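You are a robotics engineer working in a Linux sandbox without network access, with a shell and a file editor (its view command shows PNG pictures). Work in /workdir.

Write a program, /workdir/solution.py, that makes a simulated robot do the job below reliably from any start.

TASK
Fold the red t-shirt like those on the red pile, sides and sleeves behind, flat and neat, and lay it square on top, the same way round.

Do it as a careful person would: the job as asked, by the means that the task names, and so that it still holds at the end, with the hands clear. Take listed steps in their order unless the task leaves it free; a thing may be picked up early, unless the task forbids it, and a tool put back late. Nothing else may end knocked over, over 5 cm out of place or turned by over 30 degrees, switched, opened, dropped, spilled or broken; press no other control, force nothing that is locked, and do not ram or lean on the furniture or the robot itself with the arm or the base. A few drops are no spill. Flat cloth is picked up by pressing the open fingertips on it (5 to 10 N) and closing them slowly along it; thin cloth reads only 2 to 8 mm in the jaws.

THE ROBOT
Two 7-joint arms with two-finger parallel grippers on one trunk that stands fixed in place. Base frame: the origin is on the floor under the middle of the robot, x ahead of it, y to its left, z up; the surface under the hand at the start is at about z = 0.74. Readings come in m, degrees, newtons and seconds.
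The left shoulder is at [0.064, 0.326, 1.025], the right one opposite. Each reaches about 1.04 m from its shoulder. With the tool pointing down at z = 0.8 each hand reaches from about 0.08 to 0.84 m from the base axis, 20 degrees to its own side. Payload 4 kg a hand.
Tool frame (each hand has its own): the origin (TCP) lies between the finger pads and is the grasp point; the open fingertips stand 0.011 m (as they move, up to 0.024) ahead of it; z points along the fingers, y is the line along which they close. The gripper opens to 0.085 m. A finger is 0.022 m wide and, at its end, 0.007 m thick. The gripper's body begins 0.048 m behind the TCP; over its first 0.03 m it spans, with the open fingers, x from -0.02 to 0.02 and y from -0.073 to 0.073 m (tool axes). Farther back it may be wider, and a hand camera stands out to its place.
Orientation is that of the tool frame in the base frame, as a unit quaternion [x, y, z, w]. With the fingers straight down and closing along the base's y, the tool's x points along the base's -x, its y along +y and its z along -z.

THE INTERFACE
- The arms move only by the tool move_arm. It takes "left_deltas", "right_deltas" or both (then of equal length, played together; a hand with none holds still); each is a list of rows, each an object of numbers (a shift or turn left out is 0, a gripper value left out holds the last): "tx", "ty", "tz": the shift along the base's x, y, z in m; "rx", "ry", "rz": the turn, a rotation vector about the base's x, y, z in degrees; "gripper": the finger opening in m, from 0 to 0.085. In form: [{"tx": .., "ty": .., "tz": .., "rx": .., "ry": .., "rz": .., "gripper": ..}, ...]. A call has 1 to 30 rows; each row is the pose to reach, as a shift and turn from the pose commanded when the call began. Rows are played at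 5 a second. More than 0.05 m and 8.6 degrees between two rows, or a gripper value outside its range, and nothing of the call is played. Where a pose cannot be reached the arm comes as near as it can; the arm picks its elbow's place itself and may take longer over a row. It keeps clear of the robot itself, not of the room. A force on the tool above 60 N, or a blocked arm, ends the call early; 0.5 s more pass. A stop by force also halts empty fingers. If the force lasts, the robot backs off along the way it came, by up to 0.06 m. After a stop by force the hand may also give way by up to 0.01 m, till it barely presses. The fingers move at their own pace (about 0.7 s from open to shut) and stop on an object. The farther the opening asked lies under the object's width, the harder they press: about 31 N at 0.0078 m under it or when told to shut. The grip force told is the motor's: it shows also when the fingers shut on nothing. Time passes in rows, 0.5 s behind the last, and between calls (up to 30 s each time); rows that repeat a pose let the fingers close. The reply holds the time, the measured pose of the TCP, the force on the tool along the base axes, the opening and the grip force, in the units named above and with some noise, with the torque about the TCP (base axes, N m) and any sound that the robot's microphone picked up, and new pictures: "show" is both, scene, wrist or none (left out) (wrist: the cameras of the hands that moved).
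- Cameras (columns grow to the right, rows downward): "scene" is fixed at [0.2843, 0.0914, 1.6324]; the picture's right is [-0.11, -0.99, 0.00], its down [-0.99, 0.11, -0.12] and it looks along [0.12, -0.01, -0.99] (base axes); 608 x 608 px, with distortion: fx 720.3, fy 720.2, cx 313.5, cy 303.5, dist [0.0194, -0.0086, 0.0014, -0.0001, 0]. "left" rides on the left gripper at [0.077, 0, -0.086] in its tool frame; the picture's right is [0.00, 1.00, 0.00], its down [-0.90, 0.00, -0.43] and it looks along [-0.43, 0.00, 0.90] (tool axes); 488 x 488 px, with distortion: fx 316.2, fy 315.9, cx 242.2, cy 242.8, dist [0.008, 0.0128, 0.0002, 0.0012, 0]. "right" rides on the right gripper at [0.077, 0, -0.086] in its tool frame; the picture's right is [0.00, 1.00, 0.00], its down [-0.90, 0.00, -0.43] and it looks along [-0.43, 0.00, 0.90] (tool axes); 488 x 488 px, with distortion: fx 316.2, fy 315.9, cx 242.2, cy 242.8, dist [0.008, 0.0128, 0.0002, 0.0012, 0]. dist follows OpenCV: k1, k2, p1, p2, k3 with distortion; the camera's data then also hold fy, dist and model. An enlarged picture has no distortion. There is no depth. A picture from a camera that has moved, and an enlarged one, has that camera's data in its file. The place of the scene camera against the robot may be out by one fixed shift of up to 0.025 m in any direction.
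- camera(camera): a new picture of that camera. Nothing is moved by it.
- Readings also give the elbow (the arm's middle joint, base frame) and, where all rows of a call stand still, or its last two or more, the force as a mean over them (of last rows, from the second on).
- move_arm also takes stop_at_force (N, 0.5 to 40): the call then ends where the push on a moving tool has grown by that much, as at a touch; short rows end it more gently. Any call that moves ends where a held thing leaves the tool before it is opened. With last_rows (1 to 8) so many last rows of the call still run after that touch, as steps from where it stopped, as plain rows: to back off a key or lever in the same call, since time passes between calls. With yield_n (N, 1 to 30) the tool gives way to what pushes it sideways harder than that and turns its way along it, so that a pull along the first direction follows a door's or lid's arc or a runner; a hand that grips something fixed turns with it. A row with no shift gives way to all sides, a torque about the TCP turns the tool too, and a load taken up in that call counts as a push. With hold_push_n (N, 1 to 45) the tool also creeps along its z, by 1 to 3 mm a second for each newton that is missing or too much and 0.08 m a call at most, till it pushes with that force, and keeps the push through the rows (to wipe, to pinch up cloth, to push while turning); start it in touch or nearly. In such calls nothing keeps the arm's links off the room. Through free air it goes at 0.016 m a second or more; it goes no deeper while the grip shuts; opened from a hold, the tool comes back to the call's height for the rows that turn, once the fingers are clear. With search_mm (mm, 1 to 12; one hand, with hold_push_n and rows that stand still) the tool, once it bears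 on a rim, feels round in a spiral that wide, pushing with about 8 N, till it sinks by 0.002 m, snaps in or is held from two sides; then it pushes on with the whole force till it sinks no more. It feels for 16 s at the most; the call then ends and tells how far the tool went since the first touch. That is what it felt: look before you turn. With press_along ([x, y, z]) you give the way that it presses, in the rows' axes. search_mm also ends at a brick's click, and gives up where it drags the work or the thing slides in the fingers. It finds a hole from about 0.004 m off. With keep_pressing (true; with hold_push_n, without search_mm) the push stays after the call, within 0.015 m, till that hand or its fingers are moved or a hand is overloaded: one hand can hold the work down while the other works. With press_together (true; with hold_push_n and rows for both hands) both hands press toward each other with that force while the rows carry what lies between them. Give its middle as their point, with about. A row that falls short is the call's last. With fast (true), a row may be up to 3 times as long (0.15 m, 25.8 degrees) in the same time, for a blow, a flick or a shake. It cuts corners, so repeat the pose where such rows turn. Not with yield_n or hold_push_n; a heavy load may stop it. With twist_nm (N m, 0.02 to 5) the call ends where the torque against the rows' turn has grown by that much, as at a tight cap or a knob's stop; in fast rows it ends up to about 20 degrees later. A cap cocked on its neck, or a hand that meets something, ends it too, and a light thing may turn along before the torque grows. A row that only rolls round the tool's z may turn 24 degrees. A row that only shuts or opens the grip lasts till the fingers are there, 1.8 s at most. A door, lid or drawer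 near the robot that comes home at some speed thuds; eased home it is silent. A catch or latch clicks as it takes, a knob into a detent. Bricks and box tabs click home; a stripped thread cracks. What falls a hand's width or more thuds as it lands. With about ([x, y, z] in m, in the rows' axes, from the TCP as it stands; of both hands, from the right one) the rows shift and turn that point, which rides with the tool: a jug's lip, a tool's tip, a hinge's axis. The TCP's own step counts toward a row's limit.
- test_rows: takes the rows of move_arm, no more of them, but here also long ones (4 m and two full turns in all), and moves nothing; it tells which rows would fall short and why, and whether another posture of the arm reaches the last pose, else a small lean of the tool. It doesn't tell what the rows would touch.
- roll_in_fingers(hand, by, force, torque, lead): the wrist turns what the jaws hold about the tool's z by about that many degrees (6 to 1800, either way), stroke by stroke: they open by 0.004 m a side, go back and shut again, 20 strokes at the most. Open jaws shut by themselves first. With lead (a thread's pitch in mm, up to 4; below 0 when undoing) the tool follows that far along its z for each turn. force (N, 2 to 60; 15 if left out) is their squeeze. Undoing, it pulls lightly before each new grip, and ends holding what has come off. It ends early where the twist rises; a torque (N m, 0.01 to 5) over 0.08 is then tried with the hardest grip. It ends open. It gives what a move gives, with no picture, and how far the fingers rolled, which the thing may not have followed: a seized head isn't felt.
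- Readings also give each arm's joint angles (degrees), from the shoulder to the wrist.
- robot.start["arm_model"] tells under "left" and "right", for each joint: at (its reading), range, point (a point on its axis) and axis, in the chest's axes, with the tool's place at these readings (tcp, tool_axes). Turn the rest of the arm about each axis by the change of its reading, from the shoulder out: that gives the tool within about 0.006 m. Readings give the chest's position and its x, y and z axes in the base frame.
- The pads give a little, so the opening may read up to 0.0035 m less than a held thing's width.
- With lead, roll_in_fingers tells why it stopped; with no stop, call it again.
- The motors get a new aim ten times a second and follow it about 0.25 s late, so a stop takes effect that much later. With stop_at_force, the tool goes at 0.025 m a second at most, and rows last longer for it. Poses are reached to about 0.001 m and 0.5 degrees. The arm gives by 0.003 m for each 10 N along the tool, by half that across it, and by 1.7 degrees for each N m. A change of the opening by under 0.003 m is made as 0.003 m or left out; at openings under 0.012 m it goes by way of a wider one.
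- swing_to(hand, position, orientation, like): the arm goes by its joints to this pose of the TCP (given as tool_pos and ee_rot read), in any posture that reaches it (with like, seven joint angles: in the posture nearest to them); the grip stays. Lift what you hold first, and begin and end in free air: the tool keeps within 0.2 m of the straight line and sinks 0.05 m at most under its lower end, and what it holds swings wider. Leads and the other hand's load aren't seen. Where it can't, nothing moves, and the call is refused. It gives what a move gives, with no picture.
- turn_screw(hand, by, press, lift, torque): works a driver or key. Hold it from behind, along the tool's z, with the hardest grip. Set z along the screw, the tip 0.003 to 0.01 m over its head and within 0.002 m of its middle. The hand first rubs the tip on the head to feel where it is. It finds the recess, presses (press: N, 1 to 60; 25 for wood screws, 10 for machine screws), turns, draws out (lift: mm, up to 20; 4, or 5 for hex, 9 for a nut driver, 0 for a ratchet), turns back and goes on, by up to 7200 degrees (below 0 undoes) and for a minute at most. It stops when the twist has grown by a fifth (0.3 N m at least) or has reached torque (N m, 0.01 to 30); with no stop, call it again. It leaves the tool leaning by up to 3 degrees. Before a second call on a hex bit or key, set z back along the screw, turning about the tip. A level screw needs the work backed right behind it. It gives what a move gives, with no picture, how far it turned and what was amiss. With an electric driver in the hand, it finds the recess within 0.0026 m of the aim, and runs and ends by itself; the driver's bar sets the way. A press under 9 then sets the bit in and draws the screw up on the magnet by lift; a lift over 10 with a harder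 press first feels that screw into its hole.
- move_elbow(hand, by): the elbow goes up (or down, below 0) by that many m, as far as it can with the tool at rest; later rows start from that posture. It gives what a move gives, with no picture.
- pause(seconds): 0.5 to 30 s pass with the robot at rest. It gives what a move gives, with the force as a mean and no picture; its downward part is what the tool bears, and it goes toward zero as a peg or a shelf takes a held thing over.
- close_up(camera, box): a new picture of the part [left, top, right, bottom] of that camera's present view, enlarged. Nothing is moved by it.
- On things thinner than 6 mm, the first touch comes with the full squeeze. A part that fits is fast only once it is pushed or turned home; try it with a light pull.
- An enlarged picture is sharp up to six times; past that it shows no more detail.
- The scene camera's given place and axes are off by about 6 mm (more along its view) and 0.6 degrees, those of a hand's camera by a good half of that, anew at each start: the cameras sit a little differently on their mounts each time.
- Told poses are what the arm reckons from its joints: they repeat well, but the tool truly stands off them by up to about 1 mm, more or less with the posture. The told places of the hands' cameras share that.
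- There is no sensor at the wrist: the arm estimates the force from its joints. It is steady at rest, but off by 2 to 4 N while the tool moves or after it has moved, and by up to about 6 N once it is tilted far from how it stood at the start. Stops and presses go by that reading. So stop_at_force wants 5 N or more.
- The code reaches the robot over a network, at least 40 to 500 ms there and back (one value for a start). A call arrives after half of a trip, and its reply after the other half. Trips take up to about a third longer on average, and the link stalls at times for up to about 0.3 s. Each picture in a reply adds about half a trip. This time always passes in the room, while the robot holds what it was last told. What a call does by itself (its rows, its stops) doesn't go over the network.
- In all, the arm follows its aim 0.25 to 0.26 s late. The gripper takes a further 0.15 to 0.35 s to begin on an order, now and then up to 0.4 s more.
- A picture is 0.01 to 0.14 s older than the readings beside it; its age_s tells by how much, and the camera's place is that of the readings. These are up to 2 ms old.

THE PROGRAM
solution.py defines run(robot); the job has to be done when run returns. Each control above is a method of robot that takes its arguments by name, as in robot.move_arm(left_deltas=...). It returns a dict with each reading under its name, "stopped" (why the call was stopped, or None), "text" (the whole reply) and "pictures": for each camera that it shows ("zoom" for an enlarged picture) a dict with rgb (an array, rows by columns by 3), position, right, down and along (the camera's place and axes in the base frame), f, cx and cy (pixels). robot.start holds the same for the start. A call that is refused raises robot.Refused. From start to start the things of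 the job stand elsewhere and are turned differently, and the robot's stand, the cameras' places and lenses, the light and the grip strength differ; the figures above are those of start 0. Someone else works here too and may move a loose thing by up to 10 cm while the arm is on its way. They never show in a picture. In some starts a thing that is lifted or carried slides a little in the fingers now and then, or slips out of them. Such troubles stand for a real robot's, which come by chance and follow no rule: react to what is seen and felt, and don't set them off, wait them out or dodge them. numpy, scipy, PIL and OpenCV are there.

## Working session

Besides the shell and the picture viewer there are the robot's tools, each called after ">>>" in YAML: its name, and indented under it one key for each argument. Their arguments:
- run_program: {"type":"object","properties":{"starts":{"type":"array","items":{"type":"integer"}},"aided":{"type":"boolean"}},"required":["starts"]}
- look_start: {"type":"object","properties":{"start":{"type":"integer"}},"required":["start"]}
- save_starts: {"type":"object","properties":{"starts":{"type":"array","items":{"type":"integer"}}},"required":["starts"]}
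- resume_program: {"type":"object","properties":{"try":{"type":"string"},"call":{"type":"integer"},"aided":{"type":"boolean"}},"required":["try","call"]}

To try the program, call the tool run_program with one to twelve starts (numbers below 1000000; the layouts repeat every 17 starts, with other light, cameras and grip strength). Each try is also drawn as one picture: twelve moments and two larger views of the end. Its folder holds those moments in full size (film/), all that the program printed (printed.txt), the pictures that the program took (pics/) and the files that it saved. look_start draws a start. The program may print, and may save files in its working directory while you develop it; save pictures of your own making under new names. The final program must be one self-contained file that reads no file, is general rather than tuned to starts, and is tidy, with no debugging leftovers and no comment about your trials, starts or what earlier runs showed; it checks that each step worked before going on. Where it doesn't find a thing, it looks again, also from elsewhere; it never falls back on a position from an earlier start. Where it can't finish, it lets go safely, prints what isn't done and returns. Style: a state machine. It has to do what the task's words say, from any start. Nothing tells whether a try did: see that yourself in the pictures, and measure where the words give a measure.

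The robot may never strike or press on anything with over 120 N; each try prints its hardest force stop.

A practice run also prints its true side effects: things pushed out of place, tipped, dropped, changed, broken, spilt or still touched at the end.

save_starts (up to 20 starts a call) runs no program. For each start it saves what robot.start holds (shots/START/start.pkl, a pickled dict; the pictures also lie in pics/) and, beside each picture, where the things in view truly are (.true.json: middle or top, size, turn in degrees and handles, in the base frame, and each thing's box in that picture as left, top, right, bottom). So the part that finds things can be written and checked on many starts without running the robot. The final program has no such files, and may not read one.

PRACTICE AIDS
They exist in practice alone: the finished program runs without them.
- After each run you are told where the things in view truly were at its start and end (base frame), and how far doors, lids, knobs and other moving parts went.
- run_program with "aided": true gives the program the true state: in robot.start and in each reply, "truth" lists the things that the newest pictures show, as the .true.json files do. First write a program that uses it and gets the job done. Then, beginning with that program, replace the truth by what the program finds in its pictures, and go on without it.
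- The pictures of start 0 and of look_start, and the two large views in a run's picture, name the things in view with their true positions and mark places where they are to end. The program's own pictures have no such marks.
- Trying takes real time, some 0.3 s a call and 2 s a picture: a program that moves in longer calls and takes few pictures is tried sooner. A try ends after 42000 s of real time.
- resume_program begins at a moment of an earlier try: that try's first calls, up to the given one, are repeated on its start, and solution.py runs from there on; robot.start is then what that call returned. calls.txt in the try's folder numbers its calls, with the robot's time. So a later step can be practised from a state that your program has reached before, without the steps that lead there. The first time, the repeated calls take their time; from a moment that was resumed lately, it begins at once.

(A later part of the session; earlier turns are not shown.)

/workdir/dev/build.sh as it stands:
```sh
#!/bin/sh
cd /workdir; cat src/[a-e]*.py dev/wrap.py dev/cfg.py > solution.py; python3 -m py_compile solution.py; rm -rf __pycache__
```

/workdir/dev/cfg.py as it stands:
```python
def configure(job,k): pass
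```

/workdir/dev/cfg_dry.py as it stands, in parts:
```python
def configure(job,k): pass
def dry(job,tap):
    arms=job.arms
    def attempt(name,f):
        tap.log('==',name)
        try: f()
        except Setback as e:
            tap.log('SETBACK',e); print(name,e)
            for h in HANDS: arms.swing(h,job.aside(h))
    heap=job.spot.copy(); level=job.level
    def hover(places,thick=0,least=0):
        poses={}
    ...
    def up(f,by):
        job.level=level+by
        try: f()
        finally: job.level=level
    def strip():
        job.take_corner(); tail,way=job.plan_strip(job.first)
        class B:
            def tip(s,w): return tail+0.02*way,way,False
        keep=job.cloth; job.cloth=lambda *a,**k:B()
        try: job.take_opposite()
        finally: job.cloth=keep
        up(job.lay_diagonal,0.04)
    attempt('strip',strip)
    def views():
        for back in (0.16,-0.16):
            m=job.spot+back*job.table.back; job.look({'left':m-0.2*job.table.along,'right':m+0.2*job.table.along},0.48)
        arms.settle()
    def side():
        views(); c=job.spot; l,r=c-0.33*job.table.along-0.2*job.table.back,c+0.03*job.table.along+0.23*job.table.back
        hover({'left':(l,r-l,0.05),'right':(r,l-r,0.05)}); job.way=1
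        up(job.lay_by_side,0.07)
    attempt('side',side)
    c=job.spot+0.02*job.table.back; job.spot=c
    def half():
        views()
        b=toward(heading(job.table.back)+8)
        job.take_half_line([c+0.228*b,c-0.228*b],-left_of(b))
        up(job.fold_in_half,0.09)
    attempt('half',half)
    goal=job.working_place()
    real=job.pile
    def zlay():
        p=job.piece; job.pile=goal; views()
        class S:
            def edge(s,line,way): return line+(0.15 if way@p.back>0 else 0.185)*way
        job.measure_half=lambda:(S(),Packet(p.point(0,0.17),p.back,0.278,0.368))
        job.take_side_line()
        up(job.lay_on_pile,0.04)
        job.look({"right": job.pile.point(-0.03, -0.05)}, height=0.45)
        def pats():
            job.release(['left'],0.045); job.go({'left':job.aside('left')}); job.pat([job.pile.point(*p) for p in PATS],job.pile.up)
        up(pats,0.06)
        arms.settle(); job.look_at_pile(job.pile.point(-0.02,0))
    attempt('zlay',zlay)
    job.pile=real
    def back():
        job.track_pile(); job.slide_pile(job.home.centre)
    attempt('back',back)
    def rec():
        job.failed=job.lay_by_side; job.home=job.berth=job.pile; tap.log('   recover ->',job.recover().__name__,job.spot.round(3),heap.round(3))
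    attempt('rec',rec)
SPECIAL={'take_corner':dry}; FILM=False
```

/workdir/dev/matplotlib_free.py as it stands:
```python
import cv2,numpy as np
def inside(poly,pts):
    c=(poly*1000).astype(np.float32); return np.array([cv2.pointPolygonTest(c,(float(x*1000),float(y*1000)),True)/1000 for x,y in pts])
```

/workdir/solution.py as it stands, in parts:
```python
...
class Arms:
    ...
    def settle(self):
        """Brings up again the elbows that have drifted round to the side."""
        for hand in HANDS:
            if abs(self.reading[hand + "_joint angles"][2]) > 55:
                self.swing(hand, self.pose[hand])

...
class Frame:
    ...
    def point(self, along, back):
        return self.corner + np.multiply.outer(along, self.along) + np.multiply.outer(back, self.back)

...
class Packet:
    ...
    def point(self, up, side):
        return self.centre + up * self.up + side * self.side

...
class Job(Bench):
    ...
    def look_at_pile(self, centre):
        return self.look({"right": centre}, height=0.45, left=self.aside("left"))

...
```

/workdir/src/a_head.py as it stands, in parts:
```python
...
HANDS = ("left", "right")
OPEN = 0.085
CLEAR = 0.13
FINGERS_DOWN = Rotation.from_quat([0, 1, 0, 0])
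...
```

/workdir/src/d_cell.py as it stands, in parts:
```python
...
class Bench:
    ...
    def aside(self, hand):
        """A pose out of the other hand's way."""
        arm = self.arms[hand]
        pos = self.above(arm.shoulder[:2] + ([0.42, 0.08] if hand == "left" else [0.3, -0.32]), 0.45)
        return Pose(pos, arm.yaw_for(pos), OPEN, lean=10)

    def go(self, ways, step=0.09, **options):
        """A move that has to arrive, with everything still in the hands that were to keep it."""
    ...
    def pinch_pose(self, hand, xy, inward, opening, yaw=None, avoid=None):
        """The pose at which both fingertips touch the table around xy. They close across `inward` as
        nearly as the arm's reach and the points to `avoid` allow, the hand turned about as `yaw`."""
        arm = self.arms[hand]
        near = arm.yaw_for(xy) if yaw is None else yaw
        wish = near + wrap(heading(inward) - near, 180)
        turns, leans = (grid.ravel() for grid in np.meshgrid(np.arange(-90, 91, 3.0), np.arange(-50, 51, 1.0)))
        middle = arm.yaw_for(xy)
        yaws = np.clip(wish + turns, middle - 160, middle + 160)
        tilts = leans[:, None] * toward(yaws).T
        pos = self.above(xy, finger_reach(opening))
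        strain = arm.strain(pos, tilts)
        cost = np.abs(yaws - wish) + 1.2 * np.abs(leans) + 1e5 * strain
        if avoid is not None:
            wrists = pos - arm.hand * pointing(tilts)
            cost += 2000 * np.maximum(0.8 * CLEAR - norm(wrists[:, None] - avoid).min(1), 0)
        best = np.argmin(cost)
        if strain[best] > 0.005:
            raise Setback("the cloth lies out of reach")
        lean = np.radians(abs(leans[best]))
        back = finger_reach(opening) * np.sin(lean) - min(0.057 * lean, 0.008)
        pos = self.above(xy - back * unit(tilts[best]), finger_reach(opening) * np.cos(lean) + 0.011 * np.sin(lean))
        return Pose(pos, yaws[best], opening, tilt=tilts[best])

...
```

```bash
cd /workdir; sed -i 's/^CLEAR = 0.13$/CLEAR = 0.135/' src/a_head.py; sed -i 's/0.8 \* CLEAR - norm/0.75 * CLEAR - norm/' src/d_cell.py
python3 - <<'E'
s=open('/workdir/dev/cfg_dry.py').read()
s=s.replace("    attempt('strip',strip)\n","").replace("    attempt('side',side)\n","    job.spot=job.table.point(0.42,0.33)\n").replace("    attempt('back',back)\n","").replace("    attempt('rec',rec)\n","")
s=s.replace("        views()\n        b=toward","        b=toward").replace("job.pile=goal; views()","job.pile=goal; job.go({h:job.aside(h) for h in HANDS})").replace("        up(pats,0.06)\n","").replace("        arms.settle(); job.look_at_pile(job.pile.point(-0.02,0))\n","")
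s=s.replace("def dry(job,tap):\n","def dry(job,tap):\n    job.go({h:job.aside(h) for h in HANDS})\n")
s=s.replace("SPECIAL={'take_corner':dry}","SPECIAL={'make_room':dry}")
open('/workdir/dev/cfg_dry2.py','w').write(s)
E
cp dev/cfg_dry2.py dev/cfg.py; sh dev/build.sh; tail -45 solution.py
```

```text
        job.level=level+by
        try: f()
        finally: job.level=level
    def strip():
        job.take_corner(); tail,way=job.plan_strip(job.first)
        class B:
            def tip(s,w): return tail+0.02*way,way,False
        keep=job.cloth; job.cloth=lambda *a,**k:B()
        try: job.take_opposite()
        finally: job.cloth=keep
        up(job.lay_diagonal,0.04)
    def views():
        for back in (0.16,-0.16):
            m=job.spot+back*job.table.back; job.look({'left':m-0.2*job.table.along,'right':m+0.2*job.table.along},0.48)
        arms.settle()
    def side():
        views(); c=job.spot; l,r=c-0.33*job.table.along-0.2*job.table.back,c+0.03*job.table.along+0.23*job.table.back
        hover({'left':(l,r-l,0.05),'right':(r,l-r,0.05)}); job.way=1
        up(job.lay_by_side,0.07)
    job.spot=job.table.point(0.42,0.33)
    c=job.spot+0.02*job.table.back; job.spot=c
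    def half():
        b=toward(heading(job.table.back)+8)
        job.take_half_line([c+0.228*b,c-0.228*b],-left_of(b))
        up(job.fold_in_half,0.09)
    attempt('half',half)
    goal=job.working_place()
    real=job.pile
    def zlay():
        p=job.piece; job.pile=goal; job.go({h:job.aside(h) for h in HANDS})
        class S:
            def edge(s,line,way): return line+(0.15 if way@p.back>0 else 0.185)*way
        job.measure_half=lambda:(S(),Packet(p.point(0,0.17),p.back,0.278,0.368))
        job.take_side_line()
        up(job.lay_on_pile,0.04)
        job.look({"right": job.pile.point(-0.03, -0.05)}, height=0.45)
        def pats():
            job.release(['left'],0.045); job.go({'left':job.aside('left')}); job.pat([job.pile.point(*p) for p in PATS],job.pile.up)
    attempt('zlay',zlay)
    job.pile=real
    def back():
        job.track_pile(); job.slide_pile(job.home.centre)
    def rec():
        job.failed=job.lay_by_side; job.home=job.berth=job.pile; tap.log('   recover ->',job.recover().__name__,job.spot.round(3),heap.round(3))
SPECIAL={'make_room':dry}; FILM=False
```

>>> run_program:
  starts: [1,6,11,16]
  aided: true

```text
start 1: the program ran to its end; ended at 72 s after 17 calls; force stops 0; side effects: none; picture: runs/020_start1/film.png
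truly, at the start (base frame, m): red t-shirt middle [0.609, 0.198, 0.781], its own corners (two of the hem, then the upper outer ends) [[0.485, 0.27, 0.742], [0.613, 0.217, 0.741], [0.508, 0.141, 0.743], [0.558, 0.29, 0.741]], the middle of its top edge [0.744, 0.159, 0.749], 13% lying open; folded red t-shirt middle [0.704, -0.206, 0.769], turned -108.0 degrees
truly, at the end (base frame, m): red t-shirt middle [0.609, 0.198, 0.781], its own corners (two of the hem, then the upper outer ends) [[0.485, 0.27, 0.742], [0.613, 0.217, 0.741], [0.508, 0.141, 0.743], [0.558, 0.29, 0.741]], the middle of its top edge [0.744, 0.159, 0.749], 13% lying open; folded red t-shirt middle [0.704, -0.206, 0.769], turned -108.0 degrees; folded red t-shirt middle [0.704, -0.205, 0.749], turned -111.0 degrees

start 6: the program ran to its end; ended at 67 s after 17 calls; force stops 0; side effects: none; picture: runs/020_start6/film.png
truly, at the start (base frame, m): red t-shirt middle [0.549, 0.065, 0.781], its own corners (two of the hem, then the upper outer ends) [[0.42, 0.127, 0.742], [0.552, 0.084, 0.741], [0.453, 0.0, 0.743], [0.491, 0.153, 0.741]], the middle of its top edge [0.687, 0.037, 0.749], 13% lying open; folded red t-shirt middle [0.657, -0.333, 0.769], turned -110.0 degrees; folded red t-shirt middle [0.656, -0.333, 0.749], turned -112.0 degrees
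truly, at the end (base frame, m): red t-shirt middle [0.549, 0.065, 0.781], its own corners (two of the hem, then the upper outer ends) [[0.42, 0.127, 0.742], [0.552, 0.084, 0.741], [0.453, 0.0, 0.743], [0.491, 0.153, 0.741]], the middle of its top edge [0.687, 0.037, 0.749], 13% lying open; folded red t-shirt middle [0.657, -0.333, 0.769], turned -110.0 degrees; folded red t-shirt middle [0.656, -0.333, 0.749], turned -112.0 degrees

start 11: the program ran to its end; ended at 65 s after 17 calls; force stops 0; side effects: none; picture: runs/020_start11/film.png
truly, at the start (base frame, m): red t-shirt middle [0.451, 0.17, 0.781], its own corners (two of the hem, then the upper outer ends) [[0.335, 0.254, 0.742], [0.457, 0.188, 0.741], [0.346, 0.123, 0.743], [0.409, 0.267, 0.741]], the middle of its top edge [0.583, 0.119, 0.749], 13% lying open; folded red t-shirt middle [0.488, -0.253, 0.769], turned -106.0 degrees; folded red t-shirt middle [0.488, -0.254, 0.749], turned -108.0 degrees
truly, at the end (base frame, m): red t-shirt middle [0.451, 0.17, 0.781], its own corners (two of the hem, then the upper outer ends) [[0.335, 0.254, 0.742], [0.457, 0.188, 0.741], [0.346, 0.123, 0.743], [0.409, 0.267, 0.741]], the middle of its top edge [0.583, 0.119, 0.749], 13% lying open; folded red t-shirt middle [0.488, -0.253, 0.769], turned -106.0 degrees; folded red t-shirt middle [0.488, -0.254, 0.749], turned -108.0 degrees

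start 16: the program ran to its end; ended at 68 s after 17 calls; force stops 0; side effects: none; picture: runs/020_start16/film.png
truly, at the start (base frame, m): red t-shirt middle [0.575, 0.111, 0.781], its own corners (two of the hem, then the upper outer ends) [[0.437, 0.149, 0.742], [0.574, 0.13, 0.741], [0.492, 0.03, 0.743], [0.502, 0.187, 0.741]], the middle of its top edge [0.716, 0.107, 0.749], 13% lying open
truly, at the end (base frame, m): red t-shirt middle [0.575, 0.111, 0.781], its own corners (two of the hem, then the upper outer ends) [[0.437, 0.149, 0.742], [0.574, 0.13, 0.741], [0.492, 0.03, 0.743], [0.502, 0.187, 0.741]], the middle of its top edge [0.716, 0.107, 0.749], 13% lying open; folded red t-shirt middle [0.67, -0.423, 0.769], turned -93.0 degrees; folded red t-shirt middle [0.675, -0.435, 0.749], turned -96.0 degrees
```

```bash
cd /workdir; for k in 1 6 11 16; do echo "--- $k"; grep -v '      T' runs/020_start$k/log.txt | tail -14 | cut -c1-330; done
```

```text
--- 1
8 37.4s/131 move18 l[0.7143,0.5143,1.2593] w20.5 F[0.4,1.2,-0.4] g0 J[-22,36,-23,26,18,88,-94] r[0.8173,0.094,1.2526] w20.1 F[0.2,-1.7,-0.3] g0 J[22,49,-34,24,35,52,66] 
9 41.0s/147 move11 l[0.3952,0.4232,0.8666] w20.5 F[1.2,1.3,2.5] g0 J[-37,23,-27,119,16,41,-106] r[0.5018,0.0207,0.8655] w20.1 F[0.0,-0.6,-0.2] g0 J[20,49,-36,75,29,65,46] 
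10 44.0s/155 move6 l[0.3972,0.4245,0.9647] w35.7 F[0.3,-0.2,0.9] g0 J[-38,13,-28,109,7,59,-97] r[0.5012,0.0207,0.9648] w34.7 F[-0.2,-0.8,-0.3] g0 J[20,43,-38,66,25,79,50] 
== zlay
11 47.8s/164 move11 l[0.48,0.4098,1.1901] w84.9 F[-0.6,0.6,0.4] g0 J[-43,12,-43,70,10,91,-8] r[0.3614,-0.6485,1.1912] w85.3 F[-0.4,-0.7,-3.3] g0 J[-42,10,6,69,-1,90,1] 
   hover right 0 [19.  5.]
   hover left 0 [-0. -0.]
12 52.3s/175 move12 l[0.6766,0.4388,0.8556] w20.1 F[-0.9,0.6,0.8] g0 J[-22,56,-30,58,26,72,-20] r[0.4188,0.3668,0.8639] w20.1 F[0.0,-1.2,-0.9] g0 J[64,72,-32,23,48,77,-62] 
13 58.2s/189 move20 l[0.8543,-0.0442,1.3696] w20.1 F[-0.1,1.5,-1.0] g0 J[8,49,-51,26,24,36,-6] r[0.6026,0.0213,1.3807] w20.1 F[0.3,-0.3,0.2] g0 J[19,28,-45,28,34,84,-60] 
14 63.1s/202 move18 l[0.7266,-0.3693,1.0661] w20.1 F[-1.6,0.8,0.5] g0 J[42,65,-22,25,30,30,-71] r[0.4769,-0.4469,1.077] w20.1 F[0.1,-0.5,-1.4] g0 J[-46,23,-46,79,16,85,15] 
15 67.2s/213 move15 l[0.8336,-0.1365,0.8578] w20.1 F[2.2,1.8,0.8] g0 J[23,76,-33,24,29,45,-12] r[0.5961,-0.0456,0.8605] w20.1 F[-0.3,-0.5,-0.8] g0 J[14,40,-22,96,34,26,-79] 
16 69.2s/218 move6 r[0.5781,-0.0572,0.9575] w45.0 F[-1.5,-0.2,-1.5] g0 J[7,30,-32,93,28,38,-73] 
17 71.9s/226 move3 r[0.6599,-0.2479,1.1912] w84.9 F[0.3,0.0,-0.3] g0 J[0,42,-38,24,30,107,-8] 
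END None
--- 6
8 34.0s/115 move18 l[0.6498,0.4774,1.262] w19.6 F[0.7,0.5,-0.9] g0 J[-19,33,-18,25,13,101,-104] r[0.8281,0.0725,1.2538] w20.0 F[0.2,1.3,0.1] g0 J[22,47,-26,26,26,49,80] 
9 37.9s/127 move11 l[0.3516,0.3282,0.8656] w19.6 F[-1.4,0.1,0.4] g0 J[-16,16,-20,129,9,36,-125] r[0.5299,-0.0546,0.8648] w20.0 F[0.2,0.5,0.8] g0 J[15,45,-28,80,22,60,68] 
10 40.1s/135 move6 l[0.3517,0.328,0.9659] w34.8 F[-0.8,0.0,-0.7] g0 J[-20,4,-21,118,2,57,-117] r[0.5301,-0.0554,0.9664] w35.2 F[0.8,-0.2,0.9] g0 J[15,39,-30,71,19,75,72] 
== zlay
11 43.1s/145 move12 l[0.4803,0.4104,1.1904] w85.2 F[0.6,0.4,0.1] g0 J[-32,10,-26,71,5,90,-4] r[0.3599,-0.6514,1.19] w85.2 F[0.7,0.6,0.4] g0 J[-36,10,15,69,-4,91,3] 
   hover right 0 [-0. -0.]
   hover left 0 [-0. -0.]
12 47.1s/159 move11 l[0.6252,0.3898,0.8542] w20.0 F[-0.5,-0.1,-0.2] g0 J[-15,46,-17,75,15,61,-31] r[0.3862,0.2726,0.8615] w20.4 F[0.1,0.5,-1.0] g0 J[55,65,-27,35,25,83,-44] 
13 52.7s/173 move20 l[0.8085,-0.131,1.3718] w20.0 F[-0.6,0.7,-1.8] g0 J[20,46,-32,24,13,36,-10] r[0.5515,-0.0537,1.3831] w20.4 F[1.5,1.6,0.3] g0 J[20,23,-28,25,18,98,-54] 
14 57.7s/188 move18 l[0.6721,-0.4505,1.0623] w20.0 F[-0.2,0.8,-0.3] g0 J[50,68,-8,25,12,18,-68] r[0.4121,-0.5192,1.0765] w20.4 F[0.0,-0.3,0.5] g0 J[-29,12,-1,87,0,81,40] 
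15 62.2s/203 move15 l[0.7844,-0.2216,0.8578] w20.0 F[-0.7,0.4,1.5] g0 J[31,74,-22,26,15,41,-13] r[0.5416,-0.1243,0.8611] w20.4 F[0.2,0.6,-0.2] g0 J[20,29,-4,113,10,14,-56] 
16 64.8s/209 move6 r[0.5231,-0.1319,0.9568] w45.2 F[-0.1,0.3,0.6] g0 J[16,18,-9,109,6,30,-53] 
17 66.8s/215 move3 r[0.6063,-0.3304,1.1911] w85.2 F[-0.3,0.8,0.0] g0 J[-6,28,-12,44,6,98,-3] 
END None
--- 11
8 32.2s/105 move20 l[0.6596,0.4481,1.2598] w19.6 F[0.3,3.5,-0.1] g0 J[-7,32,14,28,-10,98,-101] r[0.8348,0.0528,1.2512] w19.9 F[-2.6,-0.8,-0.9] g0 J[20,47,-29,27,30,50,80] 
9 36.1s/117 move11 l[0.3629,0.3002,0.8662] w19.6 F[2.1,0.8,0.8] g0 J[14,16,10,128,-5,37,-115] r[0.5379,-0.0774,0.8665] w19.9 F[0.5,2.3,0.4] g0 J[11,45,-31,80,25,62,68] 
10 38.9s/123 move6 l[0.362,0.3002,0.9659] w35.6 F[1.4,0.9,0.0] g0 J[16,5,11,118,-1,58,-119] r[0.538,-0.0784,0.9656] w34.7 F[0.7,1.6,-1.3] g0 J[10,39,-34,72,21,75,72] 
== zlay
11 42.8s/132 move12 l[0.4793,0.4098,1.1897] w85.1 F[0.5,0.7,0.4] g0 J[0,8,14,72,-3,90,3] r[0.3602,-0.6498,1.191] w85.1 F[-0.3,0.3,-1.2] g0 J[-39,10,10,69,-2,91,2] 
   hover right 0 [-0. -0.]
   hover left 0 [-0. -0.]
12 46.8s/153 move11 l[0.6348,0.3653,0.856] w20.4 F[0.6,1.5,-1.0] g0 J[3,46,13,74,-10,62,-15] r[0.394,0.2471,0.8611] w19.6 F[-0.9,1.4,-0.3] g0 J[50,62,-32,44,29,80,-46] 
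13 52.6s/174 move18 l[0.6362,-0.0872,1.3783] w20.4 F[-0.5,1.5,1.2] g0 J[34,29,-7,27,5,72,-21] r[0.3755,-0.0241,1.3844] w19.6 F[-2.2,1.4,-0.4] g0 J[25,11,-32,36,12,106,-65] 
14 57.1s/185 move18 l[0.5228,-0.4148,1.0717] w20.4 F[-1.1,-0.2,0.2] g0 J[58,57,-1,25,1,54,-74] r[0.2638,-0.5,1.077] w19.6 F[-0.5,0.9,1.1] g0 J[20,-12,49,108,9,80,43] 
15 60.9s/194 move15 l[0.6227,-0.1818,0.8616] w20.4 F[1.5,1.3,2.0] g0 J[41,68,-6,26,5,75,-23] r[0.3718,-0.0926,0.8616] w19.6 F[-2.0,-0.8,-0.2] g0 J[44,22,9,121,-7,30,-51] 
16 62.9s/198 move6 r[0.366,-0.099,0.9623] w44.8 F[-0.4,0.3,-0.8] g0 J[46,10,10,113,-3,49,-54] 
17 64.5s/204 move3 r[0.4449,-0.2962,1.19] w84.8 F[0.1,1.6,-0.1] g0 J[25,3,22,78,-2,89,2] 
END None
--- 16
8 33.7s/110 move18 l[0.7125,0.4422,1.261] w19.6 F[-0.6,0.3,0.7] g0 J[-18,37,-39,24,31,93,-107] r[0.852,0.0253,1.2533] w19.6 F[-0.4,-1.7,-1.1] g0 J[19,48,-23,25,23,50,80] 
9 37.6s/120 move11 l[0.4026,0.3218,0.8657] w19.6 F[2.0,-0.5,-1.0] g0 J[-31,26,-42,120,26,43,-137] r[0.546,-0.0763,0.8662] w19.6 F[-1.8,-0.4,-0.6] g0 J[14,44,-25,79,20,61,67] 
10 40.2s/128 move6 l[0.4031,0.3225,0.9663] w34.8 F[1.0,-0.8,-0.4] g0 J[-39,16,-49,110,14,60,-126] r[0.5462,-0.076,0.9653] w35.6 F[-0.5,1.1,-1.0] g0 J[14,39,-27,70,17,75,70] 
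== zlay
11 43.4s/142 move12 l[0.4798,0.41,1.1897] w85.3 F[0.9,-1.4,1.6] g0 J[-58,21,-74,70,24,94,-20] r[0.3588,-0.6514,1.1899] w85.3 F[-0.6,-0.4,-1.9] g0 J[-35,10,16,70,-4,91,4] 
   hover right 0 [-0. -0.]
   hover left 0 [-0. -0.]
12 47.7s/155 move11 l[0.6817,0.3586,0.8547] w20.0 F[-0.1,-1.2,1.3] g0 J[-21,60,-49,59,43,76,-41] r[0.4329,0.2649,0.863] w19.6 F[-0.7,-1.1,-1.6] g0 J[53,68,-24,26,22,88,-43] 
13 54.2s/173 move20 l[0.7461,-0.0783,1.3764] w20.0 F[-0.2,1.1,0.7] g0 J[22,39,-39,25,36,57,-36] r[0.4762,-0.0728,1.3833] w19.6 F[1.2,-0.9,-0.5] g0 J[20,17,-26,29,14,105,-40] 
14 59.3s/185 move18 l[0.7039,-0.4212,1.063] w20.0 F[-0.9,2.1,0.6] g0 J[45,68,-22,25,35,20,-93] r[0.4711,-0.562,1.0774] w19.6 F[-1.1,1.5,-2.5] g0 J[-40,23,-16,72,6,85,52] 
15 63.7s/200 move15 l[0.7504,-0.1739,0.8596] w20.0 F[0.6,0.8,0.8] g0 J[30,73,-34,25,37,58,-37] r[0.4896,-0.1436,0.8616] w19.6 F[1.1,-0.7,-0.4] g0 J[13,30,-14,106,12,38,-42] 
16 66.3s/206 move6 r[0.4833,-0.1448,0.9607] w44.8 F[0.6,1.6,-1.6] g0 J[13,21,-14,99,7,53,-38] 
17 68.2s/213 move3 r[0.6046,-0.3266,1.19] w84.8 F[0.4,-0.3,-1.6] g0 J[-5,28,-11,45,6,98,-3] 
END None
```

```bash
cd /workdir; cp dev/cfg_main.py dev/cfg.py; sh dev/build.sh; tail -3 solution.py; FLAT=1 OMP_NUM_THREADS=1 timeout 500 python3 dev/fake.py 5 2>&1 | tail -8; cp solution.py dev/solution_021.py; rm -rf dev/src_v8; cp -r src dev/src_v8
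```

```text
    pickle.dump(tap.truth,open('truth.pkl','wb'))
RESUME=None; RESUME_STATE=None; TMAX=300; FILM=True; SPECIAL={}
def configure(job,k): pass
take_again: the fingers pinched too little
take_again: the fingers pinched too little
take_again: the fingers pinched too little
take_again: the fingers pinched too little
take_again: the fingers pinched too little
take_again: the fingers pinched too little
too late take_corner
5 done 359
```

>>> run_program:
  starts: [51,52,53,54,55,56,57,58,59,60,61,62]

```text
start 51: the program ran to its end; ended at 246 s after 71 calls; force stops 0; side effects: none; picture: runs/021_start51/film.png
truly, at the start (base frame, m): red t-shirt middle [0.426, 0.16, 0.781], its own corners (two of the hem, then the upper outer ends) [[0.292, 0.21, 0.742], [0.427, 0.179, 0.741], [0.337, 0.086, 0.743], [0.36, 0.242, 0.741]], the middle of its top edge [0.567, 0.145, 0.749], 13% lying open
truly, at the end (base frame, m): red t-shirt middle [0.538, -0.382, 0.79], its own corners (two of the hem, then the upper outer ends) [[0.608, -0.308, 0.787], [0.626, -0.372, 0.783], [0.589, -0.315, 0.78], [0.612, -0.405, 0.79]], the middle of its top edge [0.731, -0.387, 0.781], 30% lying open; folded red t-shirt middle [0.551, -0.378, 0.769], turned -88.0 degrees; folded red t-shirt middle [0.556, -0.382, 0.749], turned -90.0 degrees

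start 52: the program ran to its end; ended at 237 s after 75 calls; force stops 0; side effects: none; picture: runs/021_start52/film.png
truly, at the start (base frame, m): red t-shirt middle [0.609, 0.198, 0.781], its own corners (two of the hem, then the upper outer ends) [[0.485, 0.27, 0.742], [0.613, 0.217, 0.741], [0.508, 0.141, 0.743], [0.558, 0.29, 0.741]], the middle of its top edge [0.744, 0.159, 0.749], 13% lying open; folded red t-shirt middle [0.704, -0.206, 0.769], turned -108.0 degrees; folded red t-shirt middle [0.704, -0.205, 0.749], turned -111.0 degrees
truly, at the end (base frame, m): red t-shirt middle [0.7, -0.22, 0.79], its own corners (two of the hem, then the upper outer ends) [[0.85, -0.21, 0.781], [0.817, -0.307, 0.781], [0.788, -0.198, 0.78], [0.741, -0.266, 0.785]], the middle of its top edge [0.874, -0.268, 0.781], 30% lying open; folded red t-shirt middle [0.702, -0.216, 0.769], turned -107.0 degrees; folded red t-shirt middle [0.704, -0.212, 0.749], turned -108.0 degrees

start 53: the program ran to its end; ended at 273 s after 83 calls; force stops 0; side effects: none; picture: runs/021_start53/film.png
truly, at the start (base frame, m): red t-shirt middle [0.509, -0.376, 0.781], its own corners (two of the hem, then the upper outer ends) [[0.381, -0.311, 0.742], [0.512, -0.357, 0.741], [0.412, -0.439, 0.743], [0.452, -0.287, 0.741]], the middle of its top edge [0.646, -0.407, 0.749], 13% lying open
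truly, at the end (base frame, m): red t-shirt middle [0.581, -0.772, 0.79], its own corners (two of the hem, then the upper outer ends) [[0.7, -0.692, 0.78], [0.731, -0.758, 0.781], [0.601, -0.708, 0.78], [0.657, -0.753, 0.784]], the middle of its top edge [0.747, -0.725, 0.781], 29% lying open; folded red t-shirt middle [0.593, -0.763, 0.769], turned -72.0 degrees

start 54: the program ran to its end; ended at 216 s after 71 calls; force stops 0; side effects: none; picture: runs/021_start54/film.png
truly, at the start (base frame, m): red t-shirt middle [0.41, 0.039, 0.781], its own corners (two of the hem, then the upper outer ends) [[0.268, 0.024, 0.742], [0.403, 0.056, 0.741], [0.363, -0.066, 0.743], [0.315, 0.083, 0.741]], the middle of its top edge [0.543, 0.087, 0.749], 13% lying open; folded red t-shirt middle [0.536, -0.39, 0.769], turned -96.0 degrees; folded red t-shirt middle [0.54, -0.403, 0.749], turned -99.0 degrees
truly, at the end (base frame, m): red t-shirt middle [0.52, -0.387, 0.79], its own corners (two of the hem, then the upper outer ends) [[0.645, -0.367, 0.789], [0.624, -0.452, 0.794], [0.594, -0.359, 0.78], [0.597, -0.426, 0.79]], the middle of its top edge [0.708, -0.407, 0.781], 31% lying open; folded red t-shirt middle [0.531, -0.384, 0.769], turned -96.0 degrees; folded red t-shirt middle [0.534, -0.396, 0.749], turned -98.0 degrees

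start 55: the program ran to its end; ended at 263 s after 77 calls; force stops 0; side effects: none; picture: runs/021_start55/film.png
truly, at the start (base frame, m): red t-shirt middle [0.413, -0.352, 0.781], its own corners (two of the hem, then the upper outer ends) [[0.275, -0.313, 0.742], [0.412, -0.333, 0.741], [0.33, -0.433, 0.743], [0.34, -0.276, 0.741]], the middle of its top edge [0.554, -0.356, 0.749], 13% lying open; folded red t-shirt middle [0.49, -0.733, 0.769], turned -97.0 degrees; folded red t-shirt middle [0.494, -0.744, 0.749], turned -100.0 degrees
truly, at the end (base frame, m): red t-shirt middle [0.489, -0.726, 0.79], its own corners (two of the hem, then the upper outer ends) [[0.622, -0.679, 0.781], [0.628, -0.772, 0.793], [0.58, -0.692, 0.78], [0.534, -0.768, 0.798]], the middle of its top edge [0.671, -0.732, 0.78], 30% lying open; folded red t-shirt middle [0.487, -0.724, 0.769], turned -94.0 degrees; folded red t-shirt middle [0.493, -0.725, 0.749], turned -96.0 degrees

start 56: the program ran to its end; ended at 241 s after 71 calls; force stops 0; side effects: none; picture: runs/021_start56/film.png
truly, at the start (base frame, m): red t-shirt middle [0.486, 0.143, 0.781], its own corners (two of the hem, then the upper outer ends) [[0.352, 0.193, 0.742], [0.487, 0.162, 0.741], [0.397, 0.07, 0.743], [0.421, 0.226, 0.741]], the middle of its top edge [0.626, 0.127, 0.749], 13% lying open; folded red t-shirt middle [0.488, -0.279, 0.769], turned -97.0 degrees; folded red t-shirt middle [0.491, -0.291, 0.749], turned -100.0 degrees
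truly, at the end (base frame, m): red t-shirt middle [0.466, -0.279, 0.79], its own corners (two of the hem, then the upper outer ends) [[0.596, -0.251, 0.781], [0.567, -0.321, 0.785], [0.531, -0.231, 0.78], [0.53, -0.314, 0.792]], the middle of its top edge [0.654, -0.314, 0.781], 30% lying open; folded red t-shirt middle [0.488, -0.279, 0.769], turned -97.0 degrees; folded red t-shirt middle [0.491, -0.291, 0.749], turned -100.0 degrees

start 57: the program ran to its end; ended at 241 s after 75 calls; force stops 0; side effects: none; picture: runs/021_start57/film.png
truly, at the start (base frame, m): red t-shirt middle [0.549, 0.065, 0.781], its own corners (two of the hem, then the upper outer ends) [[0.42, 0.127, 0.742], [0.552, 0.084, 0.741], [0.453, 0.0, 0.743], [0.491, 0.153, 0.741]], the middle of its top edge [0.687, 0.037, 0.749], 13% lying open; folded red t-shirt middle [0.657, -0.333, 0.769], turned -110.0 degrees; folded red t-shirt middle [0.656, -0.333, 0.749], turned -112.0 degrees
truly, at the end (base frame, m): red t-shirt middle [0.639, -0.314, 0.789], its own corners (two of the hem, then the upper outer ends) [[0.768, -0.324, 0.782], [0.713, -0.4, 0.788], [0.724, -0.287, 0.78], [0.682, -0.366, 0.79]], the middle of its top edge [0.815, -0.383, 0.781], 30% lying open; folded red t-shirt middle [0.652, -0.32, 0.769], turned -108.0 degrees; folded red t-shirt middle [0.652, -0.317, 0.749], turned -110.0 degrees

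start 58: the program ran to its end; ended at 308 s after 94 calls; force stops 0; side effects: st pile was pushed out of place; st tee is still touched; picture: runs/021_start58/film.png
truly, at the start (base frame, m): red t-shirt middle [0.56, 0.465, 0.781], its own corners (two of the hem, then the upper outer ends) [[0.44, 0.544, 0.742], [0.565, 0.483, 0.741], [0.456, 0.414, 0.743], [0.514, 0.56, 0.741]], the middle of its top edge [0.693, 0.419, 0.749], 13% lying open; folded red t-shirt middle [0.525, -0.012, 0.769], turned -68.0 degrees; folded red t-shirt middle [0.529, -0.024, 0.749], turned -71.0 degrees
truly, at the end (base frame, m): red t-shirt middle [0.39, 0.526, 0.758], its own corners (two of the hem, then the upper outer ends) [[0.303, 0.315, 0.743], [0.388, 0.156, 0.741], [0.399, 0.49, 0.741], [0.401, 0.689, 0.757]], the middle of its top edge [0.372, 0.737, 0.75], 34% lying open; folded red t-shirt middle [0.54, -0.247, 0.749], turned -69.0 degrees; folded red t-shirt middle [0.534, -0.243, 0.769], turned -68.0 degrees
take_side_line: the fingers pinched too little
check_packet: the shirt is not folded neatly: it sticks out over the pile
too late take_opposite

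start 59: the program ran to its end; ended at 311 s after 94 calls; force stops 0; side effects: st tee is still touched; picture: runs/021_start59/film.png
truly, at the start (base frame, m): red t-shirt middle [0.546, 0.017, 0.781], its own corners (two of the hem, then the upper outer ends) [[0.439, 0.112, 0.742], [0.554, 0.034, 0.741], [0.436, -0.02, 0.743], [0.514, 0.117, 0.741]], the middle of its top edge [0.671, -0.049, 0.749], 13% lying open; folded red t-shirt middle [0.584, -0.385, 0.769], turned -92.0 degrees; folded red t-shirt middle [0.589, -0.396, 0.749], turned -94.0 degrees
truly, at the end (base frame, m): red t-shirt middle [0.445, 0.404, 0.811], its own corners (two of the hem, then the upper outer ends) [[0.387, 0.039, 0.756], [0.499, 0.174, 0.743], [0.391, 0.594, 0.835], [0.509, 0.348, 0.769]], the middle of its top edge [0.471, 0.573, 1.005], 26% lying open
check_packet: the shirt is not folded neatly: it sticks out over the pile
too late lay_diagonal

start 60: the program ran to its end; ended at 343 s after 95 calls; force stops 0; side effects: none; picture: runs/021_start60/film.png
truly, at the start (base frame, m): red t-shirt middle [0.499, -0.104, 0.781], its own corners (two of the hem, then the upper outer ends) [[0.355, -0.098, 0.742], [0.493, -0.086, 0.741], [0.436, -0.201, 0.743], [0.411, -0.046, 0.741]], the middle of its top edge [0.637, -0.076, 0.749], 13% lying open; folded red t-shirt middle [0.523, -0.543, 0.769], turned -98.0 degrees; folded red t-shirt middle [0.526, -0.555, 0.749], turned -100.0 degrees
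truly, at the end (base frame, m): red t-shirt middle [0.515, -0.539, 0.791], its own corners (two of the hem, then the upper outer ends) [[0.592, -0.467, 0.783], [0.615, -0.58, 0.785], [0.603, -0.501, 0.78], [0.616, -0.405, 0.781]], the middle of its top edge [0.649, -0.581, 0.781], 28% lying open; folded red t-shirt middle [0.52, -0.54, 0.769], turned -97.0 degrees
Not done: the shirt is not folded neatly: it sticks out over the pile.

start 61: the program ran to its end; ended at 254 s after 77 calls; force stops 0; side effects: none; picture: runs/021_start61/film.png
truly, at the start (base frame, m): red t-shirt middle [0.592, -0.201, 0.781], its own corners (two of the hem, then the upper outer ends) [[0.475, -0.118, 0.742], [0.598, -0.183, 0.741], [0.487, -0.249, 0.743], [0.55, -0.104, 0.741]], the middle of its top edge [0.724, -0.252, 0.749], 13% lying open
truly, at the end (base frame, m): red t-shirt middle [0.668, -0.646, 0.79], its own corners (two of the hem, then the upper outer ends) [[0.776, -0.557, 0.78], [0.796, -0.623, 0.789], [0.7, -0.567, 0.78], [0.746, -0.645, 0.795]], the middle of its top edge [0.845, -0.595, 0.781], 29% lying open

start 62: the program ran to its end; ended at 211 s after 66 calls; force stops 0; side effects: none; picture: runs/021_start62/film.png
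truly, at the start (base frame, m): red t-shirt middle [0.451, 0.17, 0.781], its own corners (two of the hem, then the upper outer ends) [[0.335, 0.254, 0.742], [0.457, 0.188, 0.741], [0.346, 0.123, 0.743], [0.409, 0.267, 0.741]], the middle of its top edge [0.583, 0.119, 0.749], 13% lying open; folded red t-shirt middle [0.488, -0.253, 0.769], turned -106.0 degrees; folded red t-shirt middle [0.488, -0.254, 0.749], turned -108.0 degrees
truly, at the end (base frame, m): red t-shirt middle [0.473, -0.254, 0.79], its own corners (two of the hem, then the upper outer ends) [[0.607, -0.243, 0.781], [0.587, -0.338, 0.792], [0.545, -0.229, 0.78], [0.527, -0.306, 0.788]], the middle of its top edge [0.651, -0.309, 0.781], 30% lying open; folded red t-shirt middle [0.488, -0.253, 0.769], turned -106.0 degrees; folded red t-shirt middle [0.488, -0.254, 0.749], turned -108.0 degrees
```

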